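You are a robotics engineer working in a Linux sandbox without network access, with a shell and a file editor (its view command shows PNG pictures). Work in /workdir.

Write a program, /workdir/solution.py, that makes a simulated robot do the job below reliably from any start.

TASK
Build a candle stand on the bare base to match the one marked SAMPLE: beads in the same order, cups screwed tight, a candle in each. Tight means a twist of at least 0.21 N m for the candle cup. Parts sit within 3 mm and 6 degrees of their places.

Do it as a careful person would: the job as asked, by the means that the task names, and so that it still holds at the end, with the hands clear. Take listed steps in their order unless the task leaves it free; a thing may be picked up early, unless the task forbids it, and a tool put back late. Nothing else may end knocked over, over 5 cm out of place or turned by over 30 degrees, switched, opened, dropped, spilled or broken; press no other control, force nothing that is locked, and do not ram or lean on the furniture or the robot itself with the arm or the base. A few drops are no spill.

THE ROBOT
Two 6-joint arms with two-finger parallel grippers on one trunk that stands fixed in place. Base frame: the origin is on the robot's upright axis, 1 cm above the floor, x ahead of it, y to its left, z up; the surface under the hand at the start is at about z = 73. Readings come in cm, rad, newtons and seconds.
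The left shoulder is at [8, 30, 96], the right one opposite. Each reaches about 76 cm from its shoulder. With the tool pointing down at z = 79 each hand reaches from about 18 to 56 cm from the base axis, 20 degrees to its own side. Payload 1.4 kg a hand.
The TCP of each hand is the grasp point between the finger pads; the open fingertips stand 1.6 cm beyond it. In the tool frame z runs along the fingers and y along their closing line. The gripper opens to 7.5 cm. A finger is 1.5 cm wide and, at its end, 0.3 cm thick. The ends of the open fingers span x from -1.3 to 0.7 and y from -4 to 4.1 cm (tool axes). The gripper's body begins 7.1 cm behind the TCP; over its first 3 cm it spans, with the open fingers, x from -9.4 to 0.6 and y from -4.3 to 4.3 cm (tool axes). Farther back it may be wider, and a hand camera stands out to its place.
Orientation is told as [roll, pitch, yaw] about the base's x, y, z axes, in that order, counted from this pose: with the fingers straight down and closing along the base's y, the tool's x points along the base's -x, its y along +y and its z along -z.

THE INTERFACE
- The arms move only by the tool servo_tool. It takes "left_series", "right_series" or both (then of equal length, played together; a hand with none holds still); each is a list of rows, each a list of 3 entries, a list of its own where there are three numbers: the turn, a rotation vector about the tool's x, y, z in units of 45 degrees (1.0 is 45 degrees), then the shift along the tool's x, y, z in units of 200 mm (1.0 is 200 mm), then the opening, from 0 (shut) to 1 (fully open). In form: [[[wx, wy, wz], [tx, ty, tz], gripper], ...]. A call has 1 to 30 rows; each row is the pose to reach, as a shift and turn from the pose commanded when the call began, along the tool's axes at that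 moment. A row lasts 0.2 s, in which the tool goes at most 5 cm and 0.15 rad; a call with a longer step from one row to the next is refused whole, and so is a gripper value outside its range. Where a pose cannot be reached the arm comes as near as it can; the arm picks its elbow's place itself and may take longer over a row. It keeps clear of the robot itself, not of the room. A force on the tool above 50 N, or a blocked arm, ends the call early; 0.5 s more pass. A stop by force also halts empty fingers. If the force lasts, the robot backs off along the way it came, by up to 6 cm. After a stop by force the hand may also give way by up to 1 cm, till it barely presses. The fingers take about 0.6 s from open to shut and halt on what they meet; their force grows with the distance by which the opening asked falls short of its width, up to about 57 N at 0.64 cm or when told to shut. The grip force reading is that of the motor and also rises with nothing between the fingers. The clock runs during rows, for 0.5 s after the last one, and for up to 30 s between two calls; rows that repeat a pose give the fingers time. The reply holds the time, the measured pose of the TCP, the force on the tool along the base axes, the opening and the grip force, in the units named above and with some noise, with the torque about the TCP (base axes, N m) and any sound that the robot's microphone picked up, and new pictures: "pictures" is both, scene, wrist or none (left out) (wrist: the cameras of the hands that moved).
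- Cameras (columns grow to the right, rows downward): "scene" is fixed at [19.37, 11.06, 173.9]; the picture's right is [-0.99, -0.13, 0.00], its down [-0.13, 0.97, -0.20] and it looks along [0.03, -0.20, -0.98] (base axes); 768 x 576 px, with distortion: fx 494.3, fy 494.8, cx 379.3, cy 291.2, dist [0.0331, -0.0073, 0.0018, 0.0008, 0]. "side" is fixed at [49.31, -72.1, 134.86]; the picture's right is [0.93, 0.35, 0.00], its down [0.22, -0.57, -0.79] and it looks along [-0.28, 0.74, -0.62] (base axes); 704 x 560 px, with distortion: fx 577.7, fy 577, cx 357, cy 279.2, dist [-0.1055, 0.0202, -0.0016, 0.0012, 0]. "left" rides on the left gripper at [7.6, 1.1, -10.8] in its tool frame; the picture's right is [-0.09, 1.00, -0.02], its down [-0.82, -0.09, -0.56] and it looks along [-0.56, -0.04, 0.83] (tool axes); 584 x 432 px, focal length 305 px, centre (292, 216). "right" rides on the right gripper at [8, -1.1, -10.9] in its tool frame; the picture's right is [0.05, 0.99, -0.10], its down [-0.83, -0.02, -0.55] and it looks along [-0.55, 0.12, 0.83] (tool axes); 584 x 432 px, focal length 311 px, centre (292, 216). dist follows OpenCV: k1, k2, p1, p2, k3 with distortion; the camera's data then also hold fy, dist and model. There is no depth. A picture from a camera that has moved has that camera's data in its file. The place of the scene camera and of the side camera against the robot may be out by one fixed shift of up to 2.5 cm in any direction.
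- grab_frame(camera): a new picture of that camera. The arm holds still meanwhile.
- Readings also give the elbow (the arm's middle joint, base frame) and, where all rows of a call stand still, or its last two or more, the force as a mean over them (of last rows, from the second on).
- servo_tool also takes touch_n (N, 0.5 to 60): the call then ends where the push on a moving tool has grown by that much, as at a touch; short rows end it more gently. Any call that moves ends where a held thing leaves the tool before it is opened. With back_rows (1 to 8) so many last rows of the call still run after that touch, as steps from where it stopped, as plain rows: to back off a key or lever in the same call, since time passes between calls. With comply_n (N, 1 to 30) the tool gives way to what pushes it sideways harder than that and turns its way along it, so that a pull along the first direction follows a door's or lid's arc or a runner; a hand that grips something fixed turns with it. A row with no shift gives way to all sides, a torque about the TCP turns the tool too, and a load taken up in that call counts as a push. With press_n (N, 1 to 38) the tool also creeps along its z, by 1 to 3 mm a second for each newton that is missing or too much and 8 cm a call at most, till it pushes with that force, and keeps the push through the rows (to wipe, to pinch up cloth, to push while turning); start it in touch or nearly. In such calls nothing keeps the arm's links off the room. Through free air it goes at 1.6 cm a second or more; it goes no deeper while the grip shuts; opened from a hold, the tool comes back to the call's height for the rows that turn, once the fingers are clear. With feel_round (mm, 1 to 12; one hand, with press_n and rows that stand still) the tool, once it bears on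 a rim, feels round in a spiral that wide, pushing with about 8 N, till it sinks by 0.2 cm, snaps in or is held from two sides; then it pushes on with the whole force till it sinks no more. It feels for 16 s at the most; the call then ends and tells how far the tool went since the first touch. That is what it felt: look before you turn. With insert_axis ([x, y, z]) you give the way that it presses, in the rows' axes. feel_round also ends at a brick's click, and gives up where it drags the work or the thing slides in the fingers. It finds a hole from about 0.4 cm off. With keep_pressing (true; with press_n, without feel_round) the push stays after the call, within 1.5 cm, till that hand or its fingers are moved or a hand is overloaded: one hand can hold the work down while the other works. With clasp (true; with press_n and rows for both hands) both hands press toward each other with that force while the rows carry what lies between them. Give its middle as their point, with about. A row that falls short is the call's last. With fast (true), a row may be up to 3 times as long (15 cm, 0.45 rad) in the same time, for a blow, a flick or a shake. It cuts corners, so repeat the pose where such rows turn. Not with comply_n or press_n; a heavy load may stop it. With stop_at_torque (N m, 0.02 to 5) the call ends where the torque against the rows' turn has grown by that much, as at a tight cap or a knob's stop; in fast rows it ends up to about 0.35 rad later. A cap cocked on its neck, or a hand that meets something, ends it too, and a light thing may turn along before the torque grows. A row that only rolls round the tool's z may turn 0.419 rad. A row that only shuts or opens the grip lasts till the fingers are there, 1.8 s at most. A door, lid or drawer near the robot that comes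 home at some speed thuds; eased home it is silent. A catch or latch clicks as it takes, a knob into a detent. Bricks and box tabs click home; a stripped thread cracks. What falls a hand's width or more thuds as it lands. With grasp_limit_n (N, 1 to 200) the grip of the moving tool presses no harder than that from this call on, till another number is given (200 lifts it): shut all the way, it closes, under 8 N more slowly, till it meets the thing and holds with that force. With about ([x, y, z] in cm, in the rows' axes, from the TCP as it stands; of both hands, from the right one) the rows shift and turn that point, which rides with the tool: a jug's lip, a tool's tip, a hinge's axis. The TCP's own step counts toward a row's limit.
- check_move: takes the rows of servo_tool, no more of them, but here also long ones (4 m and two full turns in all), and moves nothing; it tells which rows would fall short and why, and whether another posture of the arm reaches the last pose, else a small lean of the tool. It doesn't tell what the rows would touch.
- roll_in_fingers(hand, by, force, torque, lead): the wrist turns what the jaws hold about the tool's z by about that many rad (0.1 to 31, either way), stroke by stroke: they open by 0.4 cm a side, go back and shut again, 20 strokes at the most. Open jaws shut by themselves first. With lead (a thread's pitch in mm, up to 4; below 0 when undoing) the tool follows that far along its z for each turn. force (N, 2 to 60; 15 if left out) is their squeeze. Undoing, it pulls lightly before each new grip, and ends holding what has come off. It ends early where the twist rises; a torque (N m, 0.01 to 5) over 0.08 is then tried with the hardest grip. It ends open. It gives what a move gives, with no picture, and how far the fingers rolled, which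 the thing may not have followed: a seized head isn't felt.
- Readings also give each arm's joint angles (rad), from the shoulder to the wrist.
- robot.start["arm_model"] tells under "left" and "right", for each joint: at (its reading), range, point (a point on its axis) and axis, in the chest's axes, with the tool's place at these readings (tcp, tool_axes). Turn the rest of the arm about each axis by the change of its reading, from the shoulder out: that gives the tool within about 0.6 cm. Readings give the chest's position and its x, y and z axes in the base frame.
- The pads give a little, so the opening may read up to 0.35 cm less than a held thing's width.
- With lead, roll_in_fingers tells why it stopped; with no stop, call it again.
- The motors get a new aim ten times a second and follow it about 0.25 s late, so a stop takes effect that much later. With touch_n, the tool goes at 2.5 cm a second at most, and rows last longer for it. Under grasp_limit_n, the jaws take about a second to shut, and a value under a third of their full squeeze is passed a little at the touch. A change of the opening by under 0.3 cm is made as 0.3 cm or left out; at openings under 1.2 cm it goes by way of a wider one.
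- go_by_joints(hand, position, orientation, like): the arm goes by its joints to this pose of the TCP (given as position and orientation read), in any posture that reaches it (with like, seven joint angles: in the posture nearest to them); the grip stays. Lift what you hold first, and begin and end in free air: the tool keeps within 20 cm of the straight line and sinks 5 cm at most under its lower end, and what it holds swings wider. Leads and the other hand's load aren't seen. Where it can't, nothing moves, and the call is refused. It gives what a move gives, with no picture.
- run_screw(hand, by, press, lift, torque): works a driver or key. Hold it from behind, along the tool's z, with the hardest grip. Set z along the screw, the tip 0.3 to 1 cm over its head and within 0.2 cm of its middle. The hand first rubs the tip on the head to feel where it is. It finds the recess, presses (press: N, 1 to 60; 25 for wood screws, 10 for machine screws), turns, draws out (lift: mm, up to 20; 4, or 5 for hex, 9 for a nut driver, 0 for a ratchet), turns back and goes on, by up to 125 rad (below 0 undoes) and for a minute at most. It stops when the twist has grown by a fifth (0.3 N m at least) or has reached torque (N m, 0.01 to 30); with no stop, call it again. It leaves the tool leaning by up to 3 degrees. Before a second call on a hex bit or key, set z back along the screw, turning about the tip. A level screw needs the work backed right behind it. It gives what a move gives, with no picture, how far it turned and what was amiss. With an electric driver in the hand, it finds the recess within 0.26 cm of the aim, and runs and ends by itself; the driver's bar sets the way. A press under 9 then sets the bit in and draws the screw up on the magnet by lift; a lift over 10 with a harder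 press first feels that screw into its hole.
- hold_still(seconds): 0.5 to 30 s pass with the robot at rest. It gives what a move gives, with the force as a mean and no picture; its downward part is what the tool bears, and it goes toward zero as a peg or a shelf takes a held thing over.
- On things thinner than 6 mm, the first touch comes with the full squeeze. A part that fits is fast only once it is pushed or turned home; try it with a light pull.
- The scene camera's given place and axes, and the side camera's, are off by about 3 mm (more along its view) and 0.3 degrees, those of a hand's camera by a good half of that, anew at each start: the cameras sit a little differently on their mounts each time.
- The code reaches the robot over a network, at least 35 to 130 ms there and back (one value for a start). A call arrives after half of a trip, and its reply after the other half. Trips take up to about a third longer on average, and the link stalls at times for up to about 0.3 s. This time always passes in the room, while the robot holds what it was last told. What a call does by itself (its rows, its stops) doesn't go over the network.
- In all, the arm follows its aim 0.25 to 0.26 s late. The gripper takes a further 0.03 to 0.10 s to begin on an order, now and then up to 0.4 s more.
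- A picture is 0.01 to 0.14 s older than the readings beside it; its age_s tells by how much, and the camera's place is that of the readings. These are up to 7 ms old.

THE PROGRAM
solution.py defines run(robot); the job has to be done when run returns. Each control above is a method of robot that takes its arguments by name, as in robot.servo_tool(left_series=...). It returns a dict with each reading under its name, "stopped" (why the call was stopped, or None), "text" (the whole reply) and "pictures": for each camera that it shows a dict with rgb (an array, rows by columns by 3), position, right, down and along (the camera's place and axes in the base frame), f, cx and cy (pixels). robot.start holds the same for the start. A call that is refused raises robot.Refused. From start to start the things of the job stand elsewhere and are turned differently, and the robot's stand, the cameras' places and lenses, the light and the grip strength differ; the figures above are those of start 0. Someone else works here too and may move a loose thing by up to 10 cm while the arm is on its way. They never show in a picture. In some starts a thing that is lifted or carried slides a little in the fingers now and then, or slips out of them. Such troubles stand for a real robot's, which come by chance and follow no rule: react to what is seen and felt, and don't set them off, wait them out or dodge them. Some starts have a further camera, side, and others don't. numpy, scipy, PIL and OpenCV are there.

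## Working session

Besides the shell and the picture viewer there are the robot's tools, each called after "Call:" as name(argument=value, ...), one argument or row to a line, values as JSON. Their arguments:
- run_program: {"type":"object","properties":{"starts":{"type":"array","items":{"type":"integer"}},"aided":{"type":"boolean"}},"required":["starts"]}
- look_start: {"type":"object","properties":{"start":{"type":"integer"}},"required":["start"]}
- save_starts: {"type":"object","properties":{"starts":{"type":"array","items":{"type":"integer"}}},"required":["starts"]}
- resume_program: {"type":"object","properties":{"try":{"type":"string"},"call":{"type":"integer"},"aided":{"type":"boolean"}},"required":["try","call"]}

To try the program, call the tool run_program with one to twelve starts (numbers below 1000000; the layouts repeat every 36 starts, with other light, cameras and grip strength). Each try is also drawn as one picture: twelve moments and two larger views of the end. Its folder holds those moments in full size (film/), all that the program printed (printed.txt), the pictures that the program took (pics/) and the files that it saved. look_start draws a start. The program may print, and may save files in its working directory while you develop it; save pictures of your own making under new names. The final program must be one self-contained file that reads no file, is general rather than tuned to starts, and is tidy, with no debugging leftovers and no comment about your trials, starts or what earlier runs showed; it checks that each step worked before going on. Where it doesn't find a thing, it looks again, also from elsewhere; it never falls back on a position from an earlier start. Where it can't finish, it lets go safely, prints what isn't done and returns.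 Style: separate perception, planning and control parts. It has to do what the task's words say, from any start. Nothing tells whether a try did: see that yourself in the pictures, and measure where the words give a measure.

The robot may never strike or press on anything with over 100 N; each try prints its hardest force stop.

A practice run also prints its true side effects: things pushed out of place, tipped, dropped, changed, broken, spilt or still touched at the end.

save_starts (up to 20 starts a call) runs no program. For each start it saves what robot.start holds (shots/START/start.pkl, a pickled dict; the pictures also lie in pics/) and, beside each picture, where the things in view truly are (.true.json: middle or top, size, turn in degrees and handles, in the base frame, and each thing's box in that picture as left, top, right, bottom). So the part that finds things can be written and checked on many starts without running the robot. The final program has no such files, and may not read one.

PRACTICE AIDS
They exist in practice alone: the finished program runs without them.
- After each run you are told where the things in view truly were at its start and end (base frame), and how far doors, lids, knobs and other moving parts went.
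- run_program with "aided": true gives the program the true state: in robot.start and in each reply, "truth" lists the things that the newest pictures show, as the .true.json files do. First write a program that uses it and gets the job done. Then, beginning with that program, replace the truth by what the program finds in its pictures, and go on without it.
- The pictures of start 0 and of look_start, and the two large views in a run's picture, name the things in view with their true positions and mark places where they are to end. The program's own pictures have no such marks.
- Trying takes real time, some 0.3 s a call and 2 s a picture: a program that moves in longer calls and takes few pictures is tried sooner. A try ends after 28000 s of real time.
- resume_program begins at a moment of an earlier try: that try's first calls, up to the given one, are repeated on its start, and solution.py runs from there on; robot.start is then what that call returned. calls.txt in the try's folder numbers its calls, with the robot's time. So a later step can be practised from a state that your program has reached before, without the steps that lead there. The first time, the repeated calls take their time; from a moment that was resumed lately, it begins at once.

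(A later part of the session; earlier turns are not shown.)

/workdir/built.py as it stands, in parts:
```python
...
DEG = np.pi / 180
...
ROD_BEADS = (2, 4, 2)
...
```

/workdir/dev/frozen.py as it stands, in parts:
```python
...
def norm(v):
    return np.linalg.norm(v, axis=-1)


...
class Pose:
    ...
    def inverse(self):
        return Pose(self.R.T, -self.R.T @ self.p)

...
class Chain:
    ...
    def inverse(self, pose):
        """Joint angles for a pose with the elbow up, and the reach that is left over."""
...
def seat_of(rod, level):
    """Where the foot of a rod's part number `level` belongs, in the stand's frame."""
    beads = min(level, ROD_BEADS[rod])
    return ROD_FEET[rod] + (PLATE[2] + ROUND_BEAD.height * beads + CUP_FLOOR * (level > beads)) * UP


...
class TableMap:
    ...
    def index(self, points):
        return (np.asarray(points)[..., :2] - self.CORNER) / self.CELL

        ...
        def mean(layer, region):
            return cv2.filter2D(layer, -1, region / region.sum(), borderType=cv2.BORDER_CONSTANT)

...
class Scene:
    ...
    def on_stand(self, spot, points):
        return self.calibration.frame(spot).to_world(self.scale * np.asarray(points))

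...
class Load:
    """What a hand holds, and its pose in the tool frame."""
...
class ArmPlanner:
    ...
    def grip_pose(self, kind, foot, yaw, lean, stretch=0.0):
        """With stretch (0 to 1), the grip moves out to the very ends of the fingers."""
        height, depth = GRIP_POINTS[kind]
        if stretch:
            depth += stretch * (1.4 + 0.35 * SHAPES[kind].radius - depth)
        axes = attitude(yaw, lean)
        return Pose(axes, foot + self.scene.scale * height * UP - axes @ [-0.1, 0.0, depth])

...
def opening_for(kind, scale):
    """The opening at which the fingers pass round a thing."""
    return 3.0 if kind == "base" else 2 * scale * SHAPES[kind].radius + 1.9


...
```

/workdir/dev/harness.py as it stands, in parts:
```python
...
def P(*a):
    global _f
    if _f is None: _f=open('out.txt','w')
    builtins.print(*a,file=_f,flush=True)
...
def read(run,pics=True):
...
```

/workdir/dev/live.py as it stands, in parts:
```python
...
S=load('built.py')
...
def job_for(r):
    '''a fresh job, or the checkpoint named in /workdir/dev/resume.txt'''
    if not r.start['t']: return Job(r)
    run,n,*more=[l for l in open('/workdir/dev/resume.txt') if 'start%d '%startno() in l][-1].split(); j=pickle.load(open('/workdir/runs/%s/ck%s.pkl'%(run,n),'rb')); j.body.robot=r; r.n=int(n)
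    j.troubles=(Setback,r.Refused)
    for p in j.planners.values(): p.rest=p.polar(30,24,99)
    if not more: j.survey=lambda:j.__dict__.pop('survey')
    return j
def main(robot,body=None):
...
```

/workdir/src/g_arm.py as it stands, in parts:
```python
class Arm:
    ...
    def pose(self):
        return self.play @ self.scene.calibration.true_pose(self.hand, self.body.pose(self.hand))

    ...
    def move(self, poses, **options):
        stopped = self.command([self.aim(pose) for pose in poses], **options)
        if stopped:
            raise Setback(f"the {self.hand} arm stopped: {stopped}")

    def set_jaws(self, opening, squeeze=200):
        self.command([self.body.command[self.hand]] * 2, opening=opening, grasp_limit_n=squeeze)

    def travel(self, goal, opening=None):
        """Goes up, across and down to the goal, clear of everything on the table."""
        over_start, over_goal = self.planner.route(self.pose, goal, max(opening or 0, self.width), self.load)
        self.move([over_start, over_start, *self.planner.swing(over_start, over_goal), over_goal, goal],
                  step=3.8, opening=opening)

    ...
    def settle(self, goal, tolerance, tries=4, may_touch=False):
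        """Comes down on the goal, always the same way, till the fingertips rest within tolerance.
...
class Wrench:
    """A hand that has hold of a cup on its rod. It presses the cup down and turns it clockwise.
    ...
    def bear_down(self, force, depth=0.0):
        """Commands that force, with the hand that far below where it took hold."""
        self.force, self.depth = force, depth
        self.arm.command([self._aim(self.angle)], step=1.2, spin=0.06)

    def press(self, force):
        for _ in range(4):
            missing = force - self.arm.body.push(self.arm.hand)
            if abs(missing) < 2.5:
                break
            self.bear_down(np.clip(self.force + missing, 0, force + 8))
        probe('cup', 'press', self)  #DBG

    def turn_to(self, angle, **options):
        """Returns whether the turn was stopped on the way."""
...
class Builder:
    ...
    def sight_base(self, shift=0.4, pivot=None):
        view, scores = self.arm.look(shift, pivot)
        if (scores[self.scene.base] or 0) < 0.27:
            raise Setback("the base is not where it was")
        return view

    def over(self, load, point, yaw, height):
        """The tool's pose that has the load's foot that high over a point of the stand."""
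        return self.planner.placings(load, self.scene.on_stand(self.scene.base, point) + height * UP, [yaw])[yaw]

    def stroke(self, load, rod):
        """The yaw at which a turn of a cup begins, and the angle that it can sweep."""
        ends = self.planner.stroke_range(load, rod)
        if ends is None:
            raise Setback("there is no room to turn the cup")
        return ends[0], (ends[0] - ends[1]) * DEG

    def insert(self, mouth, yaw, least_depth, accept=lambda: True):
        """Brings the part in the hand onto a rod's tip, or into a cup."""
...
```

```bash
cd /workdir && ls runs/040_start250/ck* | tr '\n' ' '; echo "040_start250 331" >> dev/resume.txt; cat > solution.py <<'EOF'
import sys; sys.path.insert(0,'/workdir/dev')
import live
from live import *
def body(r):
    j=live.job_for(r); j.__dict__.pop('survey'); b=j.builder; arm=b.arm; sc=j.scene; rod=0
    pr=S.probe; S.probe=lambda w,*a: None if w=='cup' else pr(w,*a)
    seat=seat_of(rod,ROD_BEADS[rod]); cup=Load("cup", b.planner.grip_pose("cup", np.zeros(3), 0.0, 0.0).inverse())
    yaw,sweep=b.stroke(cup,rod); P('X yaw',yaw,sweep/DEG)
    arm.travel(b.over(cup, seat, yaw, 3.0), opening_for("cup", sc.scale)); b.sight_base(1.0)
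    def tr():
        T=r.last['truth']; T=T['things'] if isinstance(T,dict) else T
        c=min([t for t in T if 'cup' in t['name']],key=lambda t:norm(arm.pose.p-t['centre'])); bb=[t for t in T if 'bare' in t['name']][0]
        return int((c['yaw']-bb['yaw'])%360),int(bb['yaw'])
    def series(w,name,n=6):
        rows=[];t=[tr()]
        for k in range(n):
            w.turn_to(w.angle+3.5*DEG); F=np.array(r.last['left_force']); tz=r.last['left_wrist_torque'][2]
            lever=j.body.pose('left').R@[.044,0,0]
            rows.append((tz,tz+np.cross(lever,F)[2],F[2])); t.append(tr())
        rows=np.array(rows); P('X',name,'F %.0f'%rows[:,2].mean(),'tz',rows[:,0],'%.2f'%rows[1:,0].mean(),'roll',rows[:,1],'%.2f'%rows[1:,1].mean(),'rel',[x[0] for x in t],'base',t[0][1],t[-1][1])
    def grab(shut=True):
        arm.settle(b.over(cup, seat, yaw, 0.1), 0.18, 2)
        if shut: arm.set_jaws(0.0)
        return Wrench(arm, sc.on_stand(sc.base, seat), sweep)
    def back(w):
        w.bear_down(0.0); arm.set_jaws(opening_for("cup", sc.scale))
        arm.move([b.over(cup, seat, e, 0.3) for e in np.linspace(yaw - w.angle / DEG, yaw, 12)], spin=0.4, fast=True); b.sight_base(1.0, rod)
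    w=grab(False); series(w,'air'); back(w)
    for F in (4,18,30,41):
        w=grab(); w.press(F); series(w,'free'); back(w)
    for k in range(5):
        w=grab(); w.press(18); s=w.turn_to(sweep,stop_at_torque=.2); P('X stroke',s,w.angle/DEG,tr()); back(w)
        if s: break
    for F in (4,18,30,41):
        w=grab(); w.press(F); series(w,'seated'); back(w)
def run(robot): live.main(robot,body)
EOF
```

```text
runs/040_start250/ck127.pkl runs/040_start250/ck128.pkl runs/040_start250/ck149.pkl runs/040_start250/ck150.pkl runs/040_start250/ck169.pkl runs/040_start250/ck190.pkl runs/040_start250/ck191.pkl runs/040_start250/ck217.pkl runs/040_start250/ck218.pkl runs/040_start250/ck235.pkl runs/040_start250/ck257.pkl runs/040_start250/ck258.pkl runs/040_start250/ck278.pkl runs/040_start250/ck279.pkl runs/040_start250/ck304.pkl runs/040_start250/ck305.pkl runs/040_start250/ck330.pkl runs/040_start250/ck331.pkl runs/040_start250/ck478.pkl runs/040_start250/ck518.pkl runs/040_start250/ck593.pkl runs/040_start250/ck601.pkl runs/040_start250/ck66.pkl runs/040_start250/ck676.pkl runs/040_start250/ck684.pkl runs/040_start250/ck759.pkl runs/040_start250/ck767.pkl runs/040_start250/ck843.pkl runs/040_start250/ck851.pkl runs/040_start250/ck92.pkl runs/040_start250/ck93.pkl 
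```

Call:
resume_program(
  try="040_start250",
  call=331,
  aided=true,
)

```text
start 250: the program ran to its end; ended at 811 s after 161 calls; force stops 0; side effects: the hand isn't clear of cs cup2; picture: runs/041_start250/film.png
truly, at the start (base frame, cm): bare stand base middle [40.8, 4.7, 79.9], turned 64.0 degrees; crystal bead middle [32.7, -11.7, 75.6], turned 133.0 degrees; pearl bead middle [23.6, -25.0, 75.6], turned -22.0 degrees; wax candle middle [40.5, -21.2, 77.8], turned 13.0 degrees; metal bead middle [38.6, 35.2, 75.6], turned 111.0 degrees; pearl bead middle [62.1, 23.1, 75.6], turned 108.0 degrees; crystal bead middle [27.9, 6.7, 75.6], turned 74.0 degrees; metal bead middle [43.9, 27.6, 75.6], turned 174.0 degrees; wax candle middle [27.4, -16.6, 77.8], turned -108.0 degrees; crystal bead middle [29.0, 25.5, 75.6], turned 163.0 degrees; pearl bead middle [53.2, 7.5, 75.6], turned -41.0 degrees; wax candle middle [31.6, -26.1, 77.8], turned 171.0 degrees; candle cup middle [22.0, -8.0, 75.9], turned -31.0 degrees; candle cup middle [29.5, 17.7, 75.9], turned -73.0 degrees; candle cup middle [25.9, 40.3, 75.9], turned 77.0 degrees
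truly, at the end (base frame, cm): bare stand base middle [40.8, -6.2, 79.9], turned -76.0 degrees; crystal bead middle [40.8, -6.2, 81.5], turned -45.0 degrees; pearl bead middle [40.7, -6.3, 79.4], turned 1.0 degrees; wax candle middle [40.5, -21.2, 77.8], turned 13.0 degrees; metal bead middle [40.8, -6.3, 77.3], turned -75.0 degrees; pearl bead middle [42.9, -14.3, 79.4], turned -85.0 degrees; crystal bead middle [42.7, -14.4, 77.3], turned -43.0 degrees; metal bead middle [40.8, -6.2, 83.5], turned 0.0 degrees; wax candle middle [27.4, -16.6, 77.8], turned -108.0 degrees; crystal bead middle [38.8, 1.8, 77.3], turned -14.0 degrees; pearl bead middle [38.8, 1.8, 79.4], turned -130.0 degrees; wax candle middle [31.6, -26.1, 77.8], turned 171.0 degrees; candle cup middle [22.0, -8.0, 75.9], turned -31.0 degrees; candle cup middle [29.5, 17.7, 75.9], turned -73.0 degrees; candle cup middle [38.9, 1.8, 81.7], turned 146.0 degrees; sample candle stand middle [66.8, 3.3, 83.4], turned -112.0 degrees
```

```bash
cd /workdir && grep "^X\|Error\|Setback\|TEXT" runs/041_start250/out.txt | cut -c1-220
```

```text
X yaw 100 200.0
X air F -0 tz [0.03 0.04 0.05 0.06 0.08 0.03] 0.05 roll [-0.18 -0.17 -0.09 -0.06  0.25 -0.1 ] -0.04 rel [165, 165, 165, 165, 165, 165, 165] base 64 64
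X free F 3 tz [0.09 0.06 0.09 0.08 0.07 0.07] 0.07 roll [ 0.02 -0.17 -0.12 -0.09  0.06 -0.2 ] -0.10 rel [165, 163, 159, 155, 151, 149, 145] base 64 63
X free F 16 tz [ 0.02  0.1   0.06 -0.01  0.05  0.05] 0.05 roll [-0.06 -0.08  0.11 -0.07  0.02 -0.04] -0.01 rel [145, 142, 138, 135, 132, 128, 125] base 63 63
X free F 29 tz [0.01 0.04 0.02 0.01 0.09 0.1 ] 0.05 roll [0.2  0.09 0.11 0.15 0.31 0.24] 0.18 rel [124, 122, 118, 115, 111, 107, 104] base 63 63
X free F 40 tz [0.11 0.09 0.04 0.04 0.05 0.04] 0.05 roll [-0.01 -0.01 -0.11 -0.02 -0.   -0.06] -0.04 rel [104, 101, 97, 94, 90, 87, 83] base 62 62
X stroke False 200.0 (245, 61)
X stroke False 200.0 (45, 61)
X stroke False 200.0 (204, 61)
X stroke False 200.0 (4, 61)
X stroke False 200.0 (238, -11)
X seated F 1 tz [0.16 0.13 0.13 0.13 0.13 0.18] 0.14 roll [ 0.02 -0.07  0.03  0.13 -0.36 -0.27] -0.11 rel [238, 238, 238, 238, 238, 239, 238] base -12 -32
X seated F 15 tz [0.2  0.29 0.29 0.27 0.33 0.25] 0.29 roll [ 0.09  0.1  -0.01  0.24  0.46  0.19] 0.20 rel [238, 237, 235, 236, 235, 235, 235] base -32 -48
X seated F 29 tz [0.44 0.38 0.3  0.39 0.39 0.33] 0.36 roll [0.25 0.33 0.38 0.14 0.29 0.49] 0.33 rel [235, 234, 232, 231, 229, 229, 229] base -49 -61
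X seated F 41 tz [0.48 0.49 0.6  0.57 0.55 0.6 ] 0.56 roll [0.25 0.34 0.76 0.51 0.34 0.25] 0.44 rel [228, 227, 226, 224, 223, 222, 223] base -62 -75
```

```bash
cd /workdir && python3 - <<'EOF'
s=open('solution.py').read()
i=s.index("    w=grab(False); series(w,'air')"); k=s.index('def run(robot)')
s=s[:i]+'''    for name,shut in (('air',False),('free',True),('free',True)):
        w=grab(shut)
        for a in (30,75,120,165,186):
            if shut: w.press(18)
            w.turn_to(a*DEG); P('X   at',a,r.last['left_wrist_torque'],r.last['left_force'])
            if shut: w.press(30)
            series(w,name,4)
        back(w)
'''+s[k:]
s=s.replace(",'roll',rows[:,1],'%.2f'%rows[1:,1].mean(),'rel',[x[0] for x in t]","")
open('solution.py','w').write(s)
EOF
```

```text
(no output)
```

Call:
resume_program(
  try="040_start250",
  call=331,
  aided=true,
)

```text
start 250: the program ran to its end; ended at 675 s after 121 calls; force stops 0; side effects: the hand isn't clear of cs cup2; picture: runs/042_start250/film.png
truly, at the start (base frame, cm): bare stand base middle [40.8, 4.7, 79.9], turned 64.0 degrees; crystal bead middle [32.7, -11.7, 75.6], turned 133.0 degrees; pearl bead middle [23.6, -25.0, 75.6], turned -22.0 degrees; wax candle middle [40.5, -21.2, 77.8], turned 13.0 degrees; metal bead middle [38.6, 35.2, 75.6], turned 111.0 degrees; pearl bead middle [62.1, 23.1, 75.6], turned 108.0 degrees; crystal bead middle [27.9, 6.7, 75.6], turned 74.0 degrees; metal bead middle [43.9, 27.6, 75.6], turned 174.0 degrees; wax candle middle [27.4, -16.6, 77.8], turned -108.0 degrees; crystal bead middle [29.0, 25.5, 75.6], turned 163.0 degrees; pearl bead middle [53.2, 7.5, 75.6], turned -41.0 degrees; wax candle middle [31.6, -26.1, 77.8], turned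 171.0 degrees; candle cup middle [22.0, -8.0, 75.9], turned -31.0 degrees; candle cup middle [29.5, 17.7, 75.9], turned -73.0 degrees; candle cup middle [25.9, 40.3, 75.9], turned 77.0 degrees
truly, at the end (base frame, cm): bare stand base middle [40.8, 6.1, 79.9], turned 63.0 degrees; crystal bead middle [40.8, 6.0, 81.5], turned 94.0 degrees; pearl bead middle [40.9, 6.0, 79.4], turned 140.0 degrees; wax candle middle [40.5, -21.2, 77.8], turned 13.0 degrees; metal bead middle [40.9, 6.1, 77.3], turned 64.0 degrees; pearl bead middle [44.6, 13.5, 79.4], turned 54.0 degrees; crystal bead middle [44.7, 13.4, 77.3], turned 96.0 degrees; metal bead middle [40.8, 6.0, 83.5], turned 139.0 degrees; wax candle middle [27.4, -16.6, 77.8], turned -108.0 degrees; crystal bead middle [37.1, -1.3, 77.3], turned 125.0 degrees; pearl bead middle [37.1, -1.3, 79.4], turned 10.0 degrees; wax candle middle [31.6, -26.1, 77.8], turned 171.0 degrees; candle cup middle [22.0, -8.0, 75.9], turned -31.0 degrees; candle cup middle [29.5, 17.7, 75.9], turned -73.0 degrees; candle cup middle [37.0, -1.3, 81.9], turned -172.0 degrees; sample candle stand middle [66.8, 3.3, 83.4], turned -112.0 degrees
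```

```bash
cd /workdir && grep "^X\|Error\|Setback\|TEXT" runs/042_start250/out.txt | cut -c1-220 | paste - - 
```

```text
X yaw 100 200.0	X   at 30 [0.02, -0.11, 0.06] [-7.5, 6.1, -1.1]
X air F -0 tz [0.03 0.03 0.06 0.04] 0.04 base 64 64	X   at 75 [0.04, 0.03, 0.06] [7.2, -5.7, 0.2]
X air F 0 tz [0.01 0.01 0.05 0.06] 0.04 base 64 64	X   at 120 [0.01, 0.04, 0.06] [-1.3, 2.6, 1.2]
X air F -1 tz [0.03 0.07 0.04 0.04] 0.05 base 64 64	X   at 165 [0.04, 0.08, 0.08] [4.5, -4.3, -1.2]
X air F -0 tz [0.04 0.04 0.05 0.07] 0.05 base 64 64	X   at 186 [-0.05, 0.06, 0.01] [2.2, -0.4, 0.2]
X air F -1 tz [0.06 0.06 0.09 0.06] 0.07 base 64 64	X   at 30 [0.55, 0.11, 0.04] [-2.9, 0.1, 17.0]
X free F 28 tz [0.07 0.06 0.03 0.07] 0.05 base 63 63	X   at 75 [0.58, 0.23, 0.06] [-1.9, 0.7, 17.3]
X free F 28 tz [ 0.04  0.08  0.02 -0.02] 0.03 base 63 63	X   at 120 [0.54, 0.37, 0.05] [2.9, -4.5, 19.9]
X free F 29 tz [0.07 0.11 0.05 0.11] 0.09 base 63 63	X   at 165 [0.16, 0.09, 0.13] [2.4, -5.1, 17.6]
X free F 28 tz [0.15 0.12 0.14 0.13] 0.13 base 63 63	X   at 186 [0.72, 0.37, 0.08] [2.3, -6.0, 17.7]
X free F 28 tz [0.14 0.12 0.13 0.12] 0.12 base 63 63	X   at 30 [0.05, -0.08, 0.0] [-3.1, 3.7, 15.3]
X free F 28 tz [0.02 0.02 0.1  0.04] 0.05 base 63 63	X   at 75 [0.59, 0.31, 0.06] [-2.3, 0.2, 18.8]
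X free F 28 tz [0.05 0.06 0.06 0.04] 0.05 base 63 63	X   at 120 [0.08, -0.3, 0.11] [-4.2, 2.4, 18.7]
X free F 29 tz [0.12 0.1  0.09 0.08] 0.09 base 63 63	X   at 165 [-0.28, -0.29, 0.14] [-1.0, 0.0, 19.4]
X free F 30 tz [0.08 0.14 0.16 0.08] 0.13 base 63 63	X   at 186 [0.55, 0.09, 0.13] [0.9, -4.0, 20.8]
X free F 28 tz [0.08 0.1  0.09 0.11] 0.10 base 63 63	
```

```bash
cd /workdir && ls && ls src dev && wc -l src/* && cat src/g_arm.py
```

```text
built.py
dev
pics
runs
shots
solution.py
src
start0
view
dev:
__pycache__
build.py
cal0.py
ed.py
exp_cup.py
exp_lay.py
exp_sync.py
final.py
final_v2.py
fingers.pkl
fr0.py
frozen.py
harness.py
lib0.py
lib1.py
live.py
mont.py
moves.py
off.py
ov.py
ov0.py
pecks.py
picks.py
plan_view.py
pm.py
pm2.py
pnp0.py
prof.py
pulls.py
resume.txt
sb.py
slides.py
slips.py
stub.py
summ.py
t1.py
t10.py
t11.py
t12.py
t13.py
t14.py
t15.py
t16.py
t17.py
t18.py
t19.py
t2.py
t20.py
t21.py
t22.py
t23.py
t24.py
t25.py
t26.py
t27.py
t3.py
t30.py
t31.py
t32.py
t33.py
t4.py
t40.py
t41.py
t42.py
t43.py
t44.py
t45.py
t46.py
t47.py
t48.py
t5.py
t50.py
t51.py
t52.py
t53.py
t54.py
t55.py
t6.py
t60.py
t61.py
t62.py
t63.py
t64.py
t65.py
t66.py
t67.py
t68.py
t69.py
t7.py
t70.py
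t71.py
t72.py
t73.py
t74.py
t75.py
t8.py
t80.py
t81.py
t82.py
t83.py
t84.py
t85.py
t86.py
t87.py
t9.py

src:
a_geometry.py
b_shapes.py
c_pictures.py
d1_calibration.py
d2_scene.py
e_planning.py
f_motion.py
g_arm.py
h_job.py
   181 src/a_geometry.py
   200 src/b_shapes.py
   264 src/c_pictures.py
   141 src/d1_calibration.py
   462 src/d2_scene.py
   401 src/e_planning.py
    73 src/f_motion.py
   481 src/g_arm.py
   203 src/h_job.py
  2406 total
class Arm:
    """One arm's moves and looks, in true poses."""

    WIND_UP = np.array([0.02, 0.0, 0.0, 0.0, 0.03, 0.03])  # joint turns that take up the friction one way

    def __init__(self, body, planner):
        self.body, self.planner = body, planner
        self.hand, self.scene, self.chain = planner.hand, planner.scene, planner.chain
        self.load = None
        self.lag = np.zeros(6)  # how far the joints come to rest off their command
        self.play = Pose(np.eye(3), np.zeros(3))  # how far the last view stood off the calibration
        self.last_look = body.pose(self.hand)
        self.idle_twists = [0.1]  # what the wrist reads while it turns a cup that runs freely

    @property
    def pose(self):
        return self.play @ self.scene.calibration.true_pose(self.hand, self.body.pose(self.hand))

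    @property
    def width(self):
        return self.body.width(self.hand)

    def told(self, pose):
        return self.planner.told(self.play.inverse() @ pose)

    def aim(self, pose, wind_up=0.0, press=0.0):
        """The command that brings the tool to rest at this pose, or presses it down there (N)."""
        told = self.told(pose)
        q = self.chain.inverse(told)[0]
        led = q - self.lag + wind_up * self.WIND_UP
        if press:
            led = self.chain.within_limits(led + press * self.chain.give(q), 0.03)
        return self.planner.drawn_in(self.chain.forward(led)[0] @ self.chain.forward(q)[0].inverse() @ told, 0.1, 0.015)

    def command(self, aims, step=3.0, spin=0.14, **options):
        """Goes straight from one command to the next. Returns why the robot stopped, or None."""
        rows = []
        for start, end in itertools.pairwise([self.body.command[self.hand], *aims]):
            distance, angle = start.gap(end)
            count = int(max(distance / step, angle / spin)) + 1
            rows += [start.toward(end, (k + 1) / count) for k in range(count)]
        return self.body.follow(self.hand, rows, **options)

    def move(self, poses, **options):
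        stopped = self.command([self.aim(pose) for pose in poses], **options)
        if stopped:
            raise Setback(f"the {self.hand} arm stopped: {stopped}")

    def set_jaws(self, opening, squeeze=200):
        self.command([self.body.command[self.hand]] * 2, opening=opening, grasp_limit_n=squeeze)

    def travel(self, goal, opening=None):
        """Goes up, across and down to the goal, clear of everything on the table."""
        over_start, over_goal = self.planner.route(self.pose, goal, max(opening or 0, self.width), self.load)
        self.move([over_start, over_start, *self.planner.swing(over_start, over_goal), over_goal, goal],
                  step=3.8, opening=opening)

    def learn_lag(self, goal, gain):
        miss = self.chain.inverse(self.body.pose(self.hand))[0] - self.chain.inverse(self.told(goal))[0]
        self.lag = np.clip(self.lag + gain * miss, -0.12, 0.12)

    def settle(self, goal, tolerance, tries=4, may_touch=False):
        """Comes down on the goal, always the same way, till the fingertips rest within tolerance.

        Where they may touch something, they aren't pressed much harder for staying too high.
        """
        above = goal.shifted(1.8 * UP)
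        for attempt in range(tries):
            stopped = self.command([self.aim(above), self.aim(above, 1), self.aim(above, 1), self.aim(above),
                                    self.aim(goal)], step=1.0)
            if stopped:
                raise Setback(f"the {self.hand} arm stopped: {stopped}")
            miss = self.pose.to_world(2 * UP) - goal.to_world(2 * UP)
            if norm(miss) > 3.5:
                raise Setback(f"the {self.hand} hand doesn't get to its place")
            self.learn_lag(goal.shifted(may_touch * max(miss[2] - 0.12, 0) * UP), 0.5 if attempt else 0.7)
            log('    settle', miss, self.lag / DEG)  #DBG
            if norm(miss * [1, 1, 0.5]) < tolerance:
                break

    def snap(self):
        view = View(self.body.picture(self.hand), self.hand, self.body.mounts[self.hand], self.body.joints(self.hand))
        view.true_tool, view.pose = self.pose, self.scene.calibration.camera_on(self.pose, view)
        return view

    def look(self, base_shift=0.0, pivot=None):
        """Takes a view into the scene. Returns it, and how well each known thing showed."""
        view = self.snap()
        distance, angle = view.tool.gap(self.last_look)
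        if self.load and self.load.kind in SHAPES:
            self.track_load(view)
            if not self.load.gauged:
                self.gauge_load(view)
        self.hide_hand(view)
        scores = self.scene.update(view, distance > 4 or angle > 15 * DEG, base_shift, pivot)
        self.last_look = view.tool
        self.play = view.true_tool @ self.scene.calibration.true_pose(self.hand, view.tool).inverse()
        probe('look', self, view, scores)  #DBG
        return view, scores

    def hide_hand(self, view):
        view.cover_shelf(self.chain.shelf)
        view.cover_fingers(self.width)
        if self.load:
            hull = 1.06 * load_balls(self.load.kind, self.scene.scale)[:, :3]
            view.cover((view.true_tool @ self.load.pose).to_world(hull))

    def track_load(self, view):
        """Notes where the part in the hand sits, if it has slid or swung between the fingers."""
        load = self.load
        (slid, slide), (swung, swing) = (match_held(view, SHAPES[load.kind], load.pose, self.scene.scale, freely)
                                         for freely in (False, True))
        if swing.score > max(0.36, slide.score + 0.15) and (slide.score < 0.25 or swung.gap(load.pose)[1] > 5 * DEG):
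            log('  SWUNG', swung.p - load.pose.p, turn_vector(swung.R @ load.pose.R.T) / DEG, swing.score)  #DBG
            load.pose = swung
        elif slide.score > 0.27 and norm(slid.p - load.pose.p) > 0.15:
            log('  SLID', slid.p - load.pose.p, '%.2f' % slide.score)  #DBG
            load.pose = slid

    def gauge_load(self, view):
        """Corrects the distance of the part in the hand by its size in the view; slight gaps count less."""
        view.cover_fingers(self.width)
        load = self.load
        shift = match_size(view, SHAPES[load.kind], load.pose, self.scene.scale)
        log('  gauged', shift)  #DBG
        load.pose, load.gauged = load.pose.shifted(min(0.5 + norm(shift), 1.0) * shift), True

    def holds(self, kind, askew=False):
        """Whether the shut fingers stand as far apart as such a thing is wide, or may be if taken askew."""
        if kind == "base":
            return 0.12 < self.width < 0.8
        excess = self.width - 2 * self.scene.scale * SHAPES[kind].radius
        return -1.3 < excess < 0.6 if askew else -0.5 < excess < 0.25

    def check_parts(self, unsure=None):
        """Makes sure that the parts in plain sight are at their spots. Returns how well each one showed."""
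        scene, (view, scores) = self.scene, self.look()
        for part in scene.parts:
            foot = scene.foot(part.spot)
            missing = part is not unsure and scores[part] is not None and scores[part] < 0.16 and part.score > 0.4
            if missing and norm(view.pose.p - foot) < 32 and not part.lying:
                if in_plain_sight(view.pose.p, foot, part.shape.height, scene.posts([part])):
                    raise Setback(f"a {part.kind} is not where it was")
        return scores

    def shows(self, target):
        return (self.check_parts(target)[target] or 0) > 0.28

    def shows_from_afar(self, target):
        self.travel(self.planner.outlook(target.spot.xy), FULL_OPENING)
        return self.shows(target)

    def pick(self, part, grasp):
        """Takes a part off the table and notes how it sits between the fingers."""
        scene, opening = self.scene, opening_for(part.kind, self.scene.scale)
        reach = grasp.p - scene.foot(part.spot)
        hover = self.planner.hover(grasp, 9.0 - reach[2])
        self.travel(hover, opening)
        if not self.shows(part):
            if not self.shows_from_afar(part):
                raise Setback(f"the {part.kind} is not where it was")
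            self.travel(hover, opening)
        for rise, tolerance in ((0.8, 0.25), (0.0, 0.18), (0.0, 0.15)):
            self.settle(Pose(grasp.R, scene.foot(part.spot) + reach + rise * UP), tolerance, 3, may_touch=not rise)
            self.check_parts()
            if norm(self.pose.p - scene.foot(part.spot) - reach) < 0.22:
                break
        self.set_jaws(0.0, SQUEEZES[part.kind])
        scene.parts.remove(part)
        log('  width %.2f' % self.width)  #DBG
        if not self.holds(part.kind, part.lying) or norm(self.pose.p - scene.foot(part.spot) - reach) > 1.1:
            raise Setback(f"the fingers missed the {part.kind}")
        self.command([self.body.command[self.hand].shifted(0.6 * grasp.R[2, 2] ** 3 * UP)])
        view = self.snap()
        foot, match = match_standing(view, part.shape, scene.foot(part.spot), scene.scale, 0.4)
        if match.score < 0.25 and part.kind in BEAD_TINTS and not part.lying and grasp.R[2, 2] < -0.99:
            raise Setback(f"the {part.kind} doesn't stand upright")
        if match.score > 0.33:
            part.spot = Spot(foot[:2], part.spot.yaw)
        rise = (foot[2] - scene.table) * (match.score > 0.33)
        self.load = Load(part.kind, self.pose.inverse() @ scene.pose_of(part).shifted(rise * UP))
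        probe('look', self, view, {})  #DBG
        log('  held', self.load.pose.p, '%.2f' % match.score)  #DBG

    def let_go(self, rise):
        """Opens the fingers and draws them straight up."""
        here = self.pose
        self.set_jaws(self.width + 1.9)
        self.load = None
        self.move([here.shifted(rise * UP)], step=1.5)

    def withdraw(self, height):
        """Rises clear of the work. Keeps hold of a loose part, and lets go of anything else."""
        if self.load and not self.holds(self.load.kind, askew=True):
            self.load = None
        if self.load and self.load.kind == "base":
            lifted = (self.pose @ self.load.pose).p[2] - self.scene.table
            self.command([self.aim(self.pose.shifted(-lifted * UP))], 0.5)
            self.load, self.lag = None, np.zeros(6)
        if not self.load and self.body.opening[self.hand] < self.width - 0.1:
            self.command([self.aim(self.pose)])
            self.set_jaws(self.width + 1.9)
        way = [self.pose.shifted(rise * UP) for rise in np.arange(0, max(height - self.pose.p[2], 0) + 1, 1.9)]
        if self.command([self.aim(pose) for pose in way], 2.0):
            upright = Pose(attitude(self.planner.azimuth(self.pose.p)), way[-1].p)
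            self.body.go_by_joints(self.hand, self.planner.drawn_in(upright, 2.0))
        self.lag = np.zeros(6)

    def go_to_rest(self):
        """Swings out of the way, from high above the table."""
        if self.command([self.aim(pose) for pose in self.planner.swing(self.pose, self.planner.rest)], step=3.8):
            self.body.go_by_joints(self.hand, self.planner.rest)

    def put(self, place, tilt=0):
        """Sets the part in the hand down on the table."""
        scene, kind = self.scene, self.load.kind

        def load():
            return self.load.laid(scene.scale, tilt)

        def placing():
            if pose := self.planner.placing(load(), place, opening_for(kind, scene.scale), scene.posts()):
                return pose.shifted((scene.table - place[2]) * UP)
            raise Setback(f"there is no room to put the {kind} down")

        self.travel(placing().shifted(4 * UP))
        self.look()
        pose = placing()
        self.settle(pose.shifted(0.4 * UP), 0.25, 2)
        self.move([pose.shifted(-0.12 * UP)], step=0.3)
        rest = self.pose @ load().pose
        part = Part(kind, Spot(rest.p[:2], bearing(rest.R[:, 0])), tilt)
        self.let_go(4.0)
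        scene.parts.append(part)
        if not (self.shows(part) or self.shows_from_afar(part)):
            raise Setback(f"the {kind} doesn't stand where it was put")

    def move_base(self, grasp, site):
        """Carries the base by its middle rod to the site."""
        scene = self.scene
        hold = scene.calibration.frame(scene.base).inverse() @ grasp
        self.travel(self.planner.hover(grasp, 5.0), opening_for("base", 1))
        for tolerance in (0.25, 0.15):
            if (self.look()[1][scene.base] or 0) < 0.35:
                raise Setback("the base is not where it was")
            self.settle(scene.calibration.frame(scene.base) @ hold, tolerance, 3)
        self.set_jaws(0.0)
        log('  width %.2f' % self.width)  #DBG
        if not self.holds("base"):
            raise Setback("the fingers missed the rod")
        start, end = (scene.calibration.frame(spot) @ hold for spot in (scene.base, site))
        scene.base, self.load, unloaded = None, Load("base", hold.inverse()), self.lag
        for _ in range(7):
            self.move([start.shifted(2 * UP)], step=1.0)
            self.learn_lag(start.shifted(2 * UP), 0.9)
            log('    lift', self.pose.p - start.p, self.lag / DEG)  #DBG
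            if self.pose.p[2] > start.p[2] + 1.2:
                break
        self.travel(end.shifted(2.5 * UP))
        self.learn_lag(end.shifted(2.5 * UP), 0.9)
        log('    there', self.pose.p - end.p, self.lag / DEG)  #DBG
        self.move([end], step=0.5)
        self.lag = unloaded
        self.move([end], step=0.5)
        log('    down', self.pose.p - end.p)  #DBG
        frame = self.pose @ self.load.pose
        self.let_go(5.5)
        scene.base = Spot(frame.p[:2], bearing(frame.R[:, 0]))
        self.travel(self.planner.outlook(site.xy), FULL_OPENING)
        if (self.look(1.5)[1][scene.base] or 0) < 0.3:
            raise Setback("the base doesn't stand where it was put")


class Wrench:
    """A hand that has hold of a cup on its rod. It presses the cup down and turns it clockwise.

    The press lets the table's friction keep the base from turning along.
    """

    # twists in N m beyond the wrist's own friction; the task's measure is 0.21, the rest is reserve
    SEATED, TIGHT, AMPLE = 0.11, 0.255, 0.34

    def __init__(self, arm, axis, sweep):
        self.arm, self.start, self.axis, self.sweep = arm, arm.pose, axis, sweep
        self.angle = self.depth = self.force = 0.0

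    def _aim(self, angle):
        swing = turn(-angle * UP)
        return self.arm.aim(Pose(swing, self.axis - swing @ self.axis - self.depth * UP) @ self.start, press=self.force)

    def bear_down(self, force, depth=0.0):
        """Commands that force, with the hand that far below where it took hold."""
        self.force, self.depth = force, depth
        self.arm.command([self._aim(self.angle)], step=1.2, spin=0.06)

    def press(self, force):
        for _ in range(4):
            missing = force - self.arm.body.push(self.arm.hand)
            if abs(missing) < 2.5:
                break
            self.bear_down(np.clip(self.force + missing, 0, force + 8))
        probe('cup', 'press', self)  #DBG

    def turn_to(self, angle, **options):
        """Returns whether the turn was stopped on the way."""
        angles = np.linspace(self.angle, angle, min(int(abs(angle - self.angle) / 0.11) + 2, Body.MOST_ROWS + 1))
        stopped = self.arm.command([self._aim(each) for each in angles[1:]], **options)
        turned = angle_about(UP, self.arm.pose.R[:, 0], self.start.R[:, 0])
        self.angle = wrap(turned - np.pi / 2) + np.pi / 2 if stopped else angle
        probe('cup', 'stop' if stopped else 'turn', self)  #DBG
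        if stopped:
            self.bear_down(self.force, self.depth)
        return bool(stopped)

    def has_caught(self):
        """Turns the cup into its thread and tries with a light pull whether it holds. If not, turns it back."""
        self.bear_down(0.0, 1.0)
        self.turn_to(self.sweep, stop_at_torque=0.25)
        low = self.arm.pose
        self.bear_down(0.0, self.start.p[2] - low.p[2] - 1.1)
        way = self.arm.pose.to_world(low.to_local(self.axis)) - self.axis
        log('  pull %.2f %.2f' % (way[2], norm(way[:2])))  #DBG
        if way[2] < 0.4 and norm(way[:2]) < 0.55:
            return True
        self.bear_down(0.0)
        self.turn_to(0.0)
        return False

    def run_down(self):
        """Turns the cup on through the sweep. Returns the twist that it took once seated, or 0."""
        for torque in (0.14, 0.17, 0.2):
            self.press(18)
            if not self.turn_to(self.sweep, stop_at_torque=torque):
                self.arm.idle_twists.append(self.arm.body.twist(self.arm.hand))
            if self.sweep - self.angle < 32 * DEG:
                break
            if (twist := self.pull_tight()) > self.SEATED:
                return twist
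        return 0.0

    def pull_tight(self):
        """Turns on in small steps under a firm press, till the twist is ample or the base gives way."""
        friction, twists, best = np.median(self.arm.idle_twists), [0.0], 0.0
        self.press(30)
        for count in range(7):
            self.turn_to(self.angle + 3.5 * DEG)
            twists.append(self.arm.body.twist(self.arm.hand) - friction)
            best = max(best, np.mean(twists[-2:]))
            if best > self.AMPLE or (count > 2 and best < self.SEATED):
                break
        log('  twist %.2f friction %.2f' % (best, friction))  #DBG
        return best


class Builder:
    """The work on the stand, done by one arm with the fingers straight down."""

    # where, in steps beside the aim, a part is tried in turn
    TRIES = ((0, 0), (0, 0), (1, 0), (-1, 0), (0, 1), (0, -1), (2, 0), (-2, 0), (1, 1), (-1, 1), (1, -1), (-1, -1))

    def __init__(self, arm):
        self.arm, self.scene, self.planner = arm, arm.scene, arm.planner

    def sight_base(self, shift=0.4, pivot=None):
        view, scores = self.arm.look(shift, pivot)
        if (scores[self.scene.base] or 0) < 0.27:
            raise Setback("the base is not where it was")
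        return view

    def over(self, load, point, yaw, height):
        """The tool's pose that has the load's foot that high over a point of the stand."""
        return self.planner.placings(load, self.scene.on_stand(self.scene.base, point) + height * UP, [yaw])[yaw]

    def stroke(self, load, rod):
        """The yaw at which a turn of a cup begins, and the angle that it can sweep."""
        ends = self.planner.stroke_range(load, rod)
        if ends is None:
            raise Setback("there is no room to turn the cup")
        return ends[0], (ends[0] - ends[1]) * DEG

    def insert(self, mouth, yaw, least_depth, accept=lambda: True):
        """Brings the part in the hand onto a rod's tip, or into a cup."""
        arm, scene, load = self.arm, self.scene, self.arm.load

        def offset():
            return self.over(load, mouth, yaw, 0).R.T @ ((arm.pose @ load.pose).p - scene.on_stand(scene.base, mouth))

        def look():
            self.sight_base()
            if not arm.holds(load.kind):
                raise Setback(f"the {load.kind} has left the fingers")
            if load.pose.R[2, 2] > -np.cos(12 * DEG):
                raise Setback(f"the {load.kind} has swung in the fingers")

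        arm.travel(self.over(load, mouth, yaw, 3.2))
        look()
        depths = []
        for steps in self.TRIES:
            aside = 0.13 * np.r_[steps, 0]
            for _ in range(3):
                goal = self.over(load, mouth, yaw, 0.45)
                arm.settle(goal.shifted(goal.R @ aside), 0.07, 5)
                look()
                log('   poised', offset())  #DBG
                if norm((offset() - aside)[:2]) < 0.09:
                    break
            poised = arm.pose
            step_down = arm.aim(poised.shifted((offset()[2] - 0.85) * UP)) @ arm.aim(poised).inverse()
            arm.command([step_down @ arm.body.command[arm.hand]], step=0.35)
            before = offset()  #DBG
            look()
            log('  peck', load.kind, before, offset())  #DBG
            depths.append(offset()[2])
            if depths[-1] > min(least_depth, min(depths) + least_depth + 0.15) and accept():
                return
            lifted = arm.pose.shifted(2 * UP)
            arm.move([lifted, *self.planner.swing(lifted, poised.shifted(UP))], step=0.7)
        raise Setback(f"the {load.kind} doesn't go on")

    def stack(self, rod):
        """Leads the bead in the hand down the rod, or stands the candle in the rod's cup."""
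        arm, scene, load = self.arm, self.scene, self.arm.load
        level, yaw = len(scene.stacks[rod]), self.planner.stacking_yaw(load, rod)
        mouth = mouth_of(rod, level)
        self.insert(mouth, yaw, 0.45)
        way = scene.scale * (mouth - seat_of(rod, level))[2]
        way = min(way + (0.6 if load.kind == "candle" else -0.1), LONGEST_PASS)
        arm.move([self.over(load, mouth, yaw, -depth) for depth in np.linspace(0.85, way, int(way) + 1)[1:]], step=1.0)
        log('  lowered', arm.pose.p - self.over(load, mouth, yaw, -way).p)  #DBG
        arm.let_go(way + 2.5)

    def start_cup(self, rod):
        """Sets the cup in the hand on the rod and turns it till its thread has caught."""
        arm, scene, mouth = self.arm, self.scene, mouth_of(rod, ROD_BEADS[rod])
        yaw, sweep = self.stroke(arm.load, rod)
        self.insert(mouth, yaw, 0.12, lambda: Wrench(arm, scene.on_stand(scene.base, mouth), sweep).has_caught())
        arm.move([arm.pose])
        arm.let_go(3.5)

    def is_on(self, rod, kind):
        """Looks, from several sides if need be, whether a part of that kind tops the rod's stack."""
        arm, scene = self.arm, self.scene
        level = len(scene.stacks[rod])
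        load = Load(kind, self.planner.grip_pose(kind, np.zeros(3), 0.0, 0.0).inverse())
        for yaw in (None, 30, -30):
            if yaw is not None:
                arm.travel(self.planner.drawn_in(self.over(load, mouth_of(rod, level), yaw, 5.0)))
            score = scene.sight_stacked(self.sight_base(), rod, level, kind)
            log('  on %s %.2f' % (kind, score))  #DBG
            if score > 0.3:
                return True
        return False

    def tighten(self, rod):
        """Screws the rod's cup down, stroke by stroke, till it is tight."""
        arm, scene, seat = self.arm, self.scene, seat_of(rod, ROD_BEADS[rod])
        cup = Load("cup", self.planner.grip_pose("cup", np.zeros(3), 0.0, 0.0).inverse())
        yaw, sweep = self.stroke(cup, rod)
        arm.travel(self.over(cup, seat, yaw, 3.0), opening_for("cup", scene.scale))
        self.sight_base(1.0)
        slips = 0
        for _ in range(int(1800 * DEG / sweep) + 2):
            arm.settle(self.over(cup, seat, yaw, 0.1), 0.18, 2)
            arm.set_jaws(0.0)
            if not arm.holds("cup"):
                raise Setback("the fingers missed the cup")
            wrench = Wrench(arm, scene.on_stand(scene.base, seat), sweep)
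            twist = wrench.run_down()
            wrench.angle -= 3 * DEG * (twist > 0)
            wrench.bear_down(0.0)
            if twist > Wrench.TIGHT:
                arm.let_go(4.0)
                return
            arm.set_jaws(opening_for("cup", scene.scale))
            yaws = np.linspace(yaw - wrench.angle / DEG, yaw, 12)
            arm.move([self.over(cup, seat, each, 0.3) for each in yaws], spin=0.4, fast=True)
            self.sight_base(1.0, rod if twist else None)
            slips += twist > 0
            if slips > 1:
                raise Setback("the base turns along before the cup is tight")
        raise Setback("the cup doesn't come tight")
```

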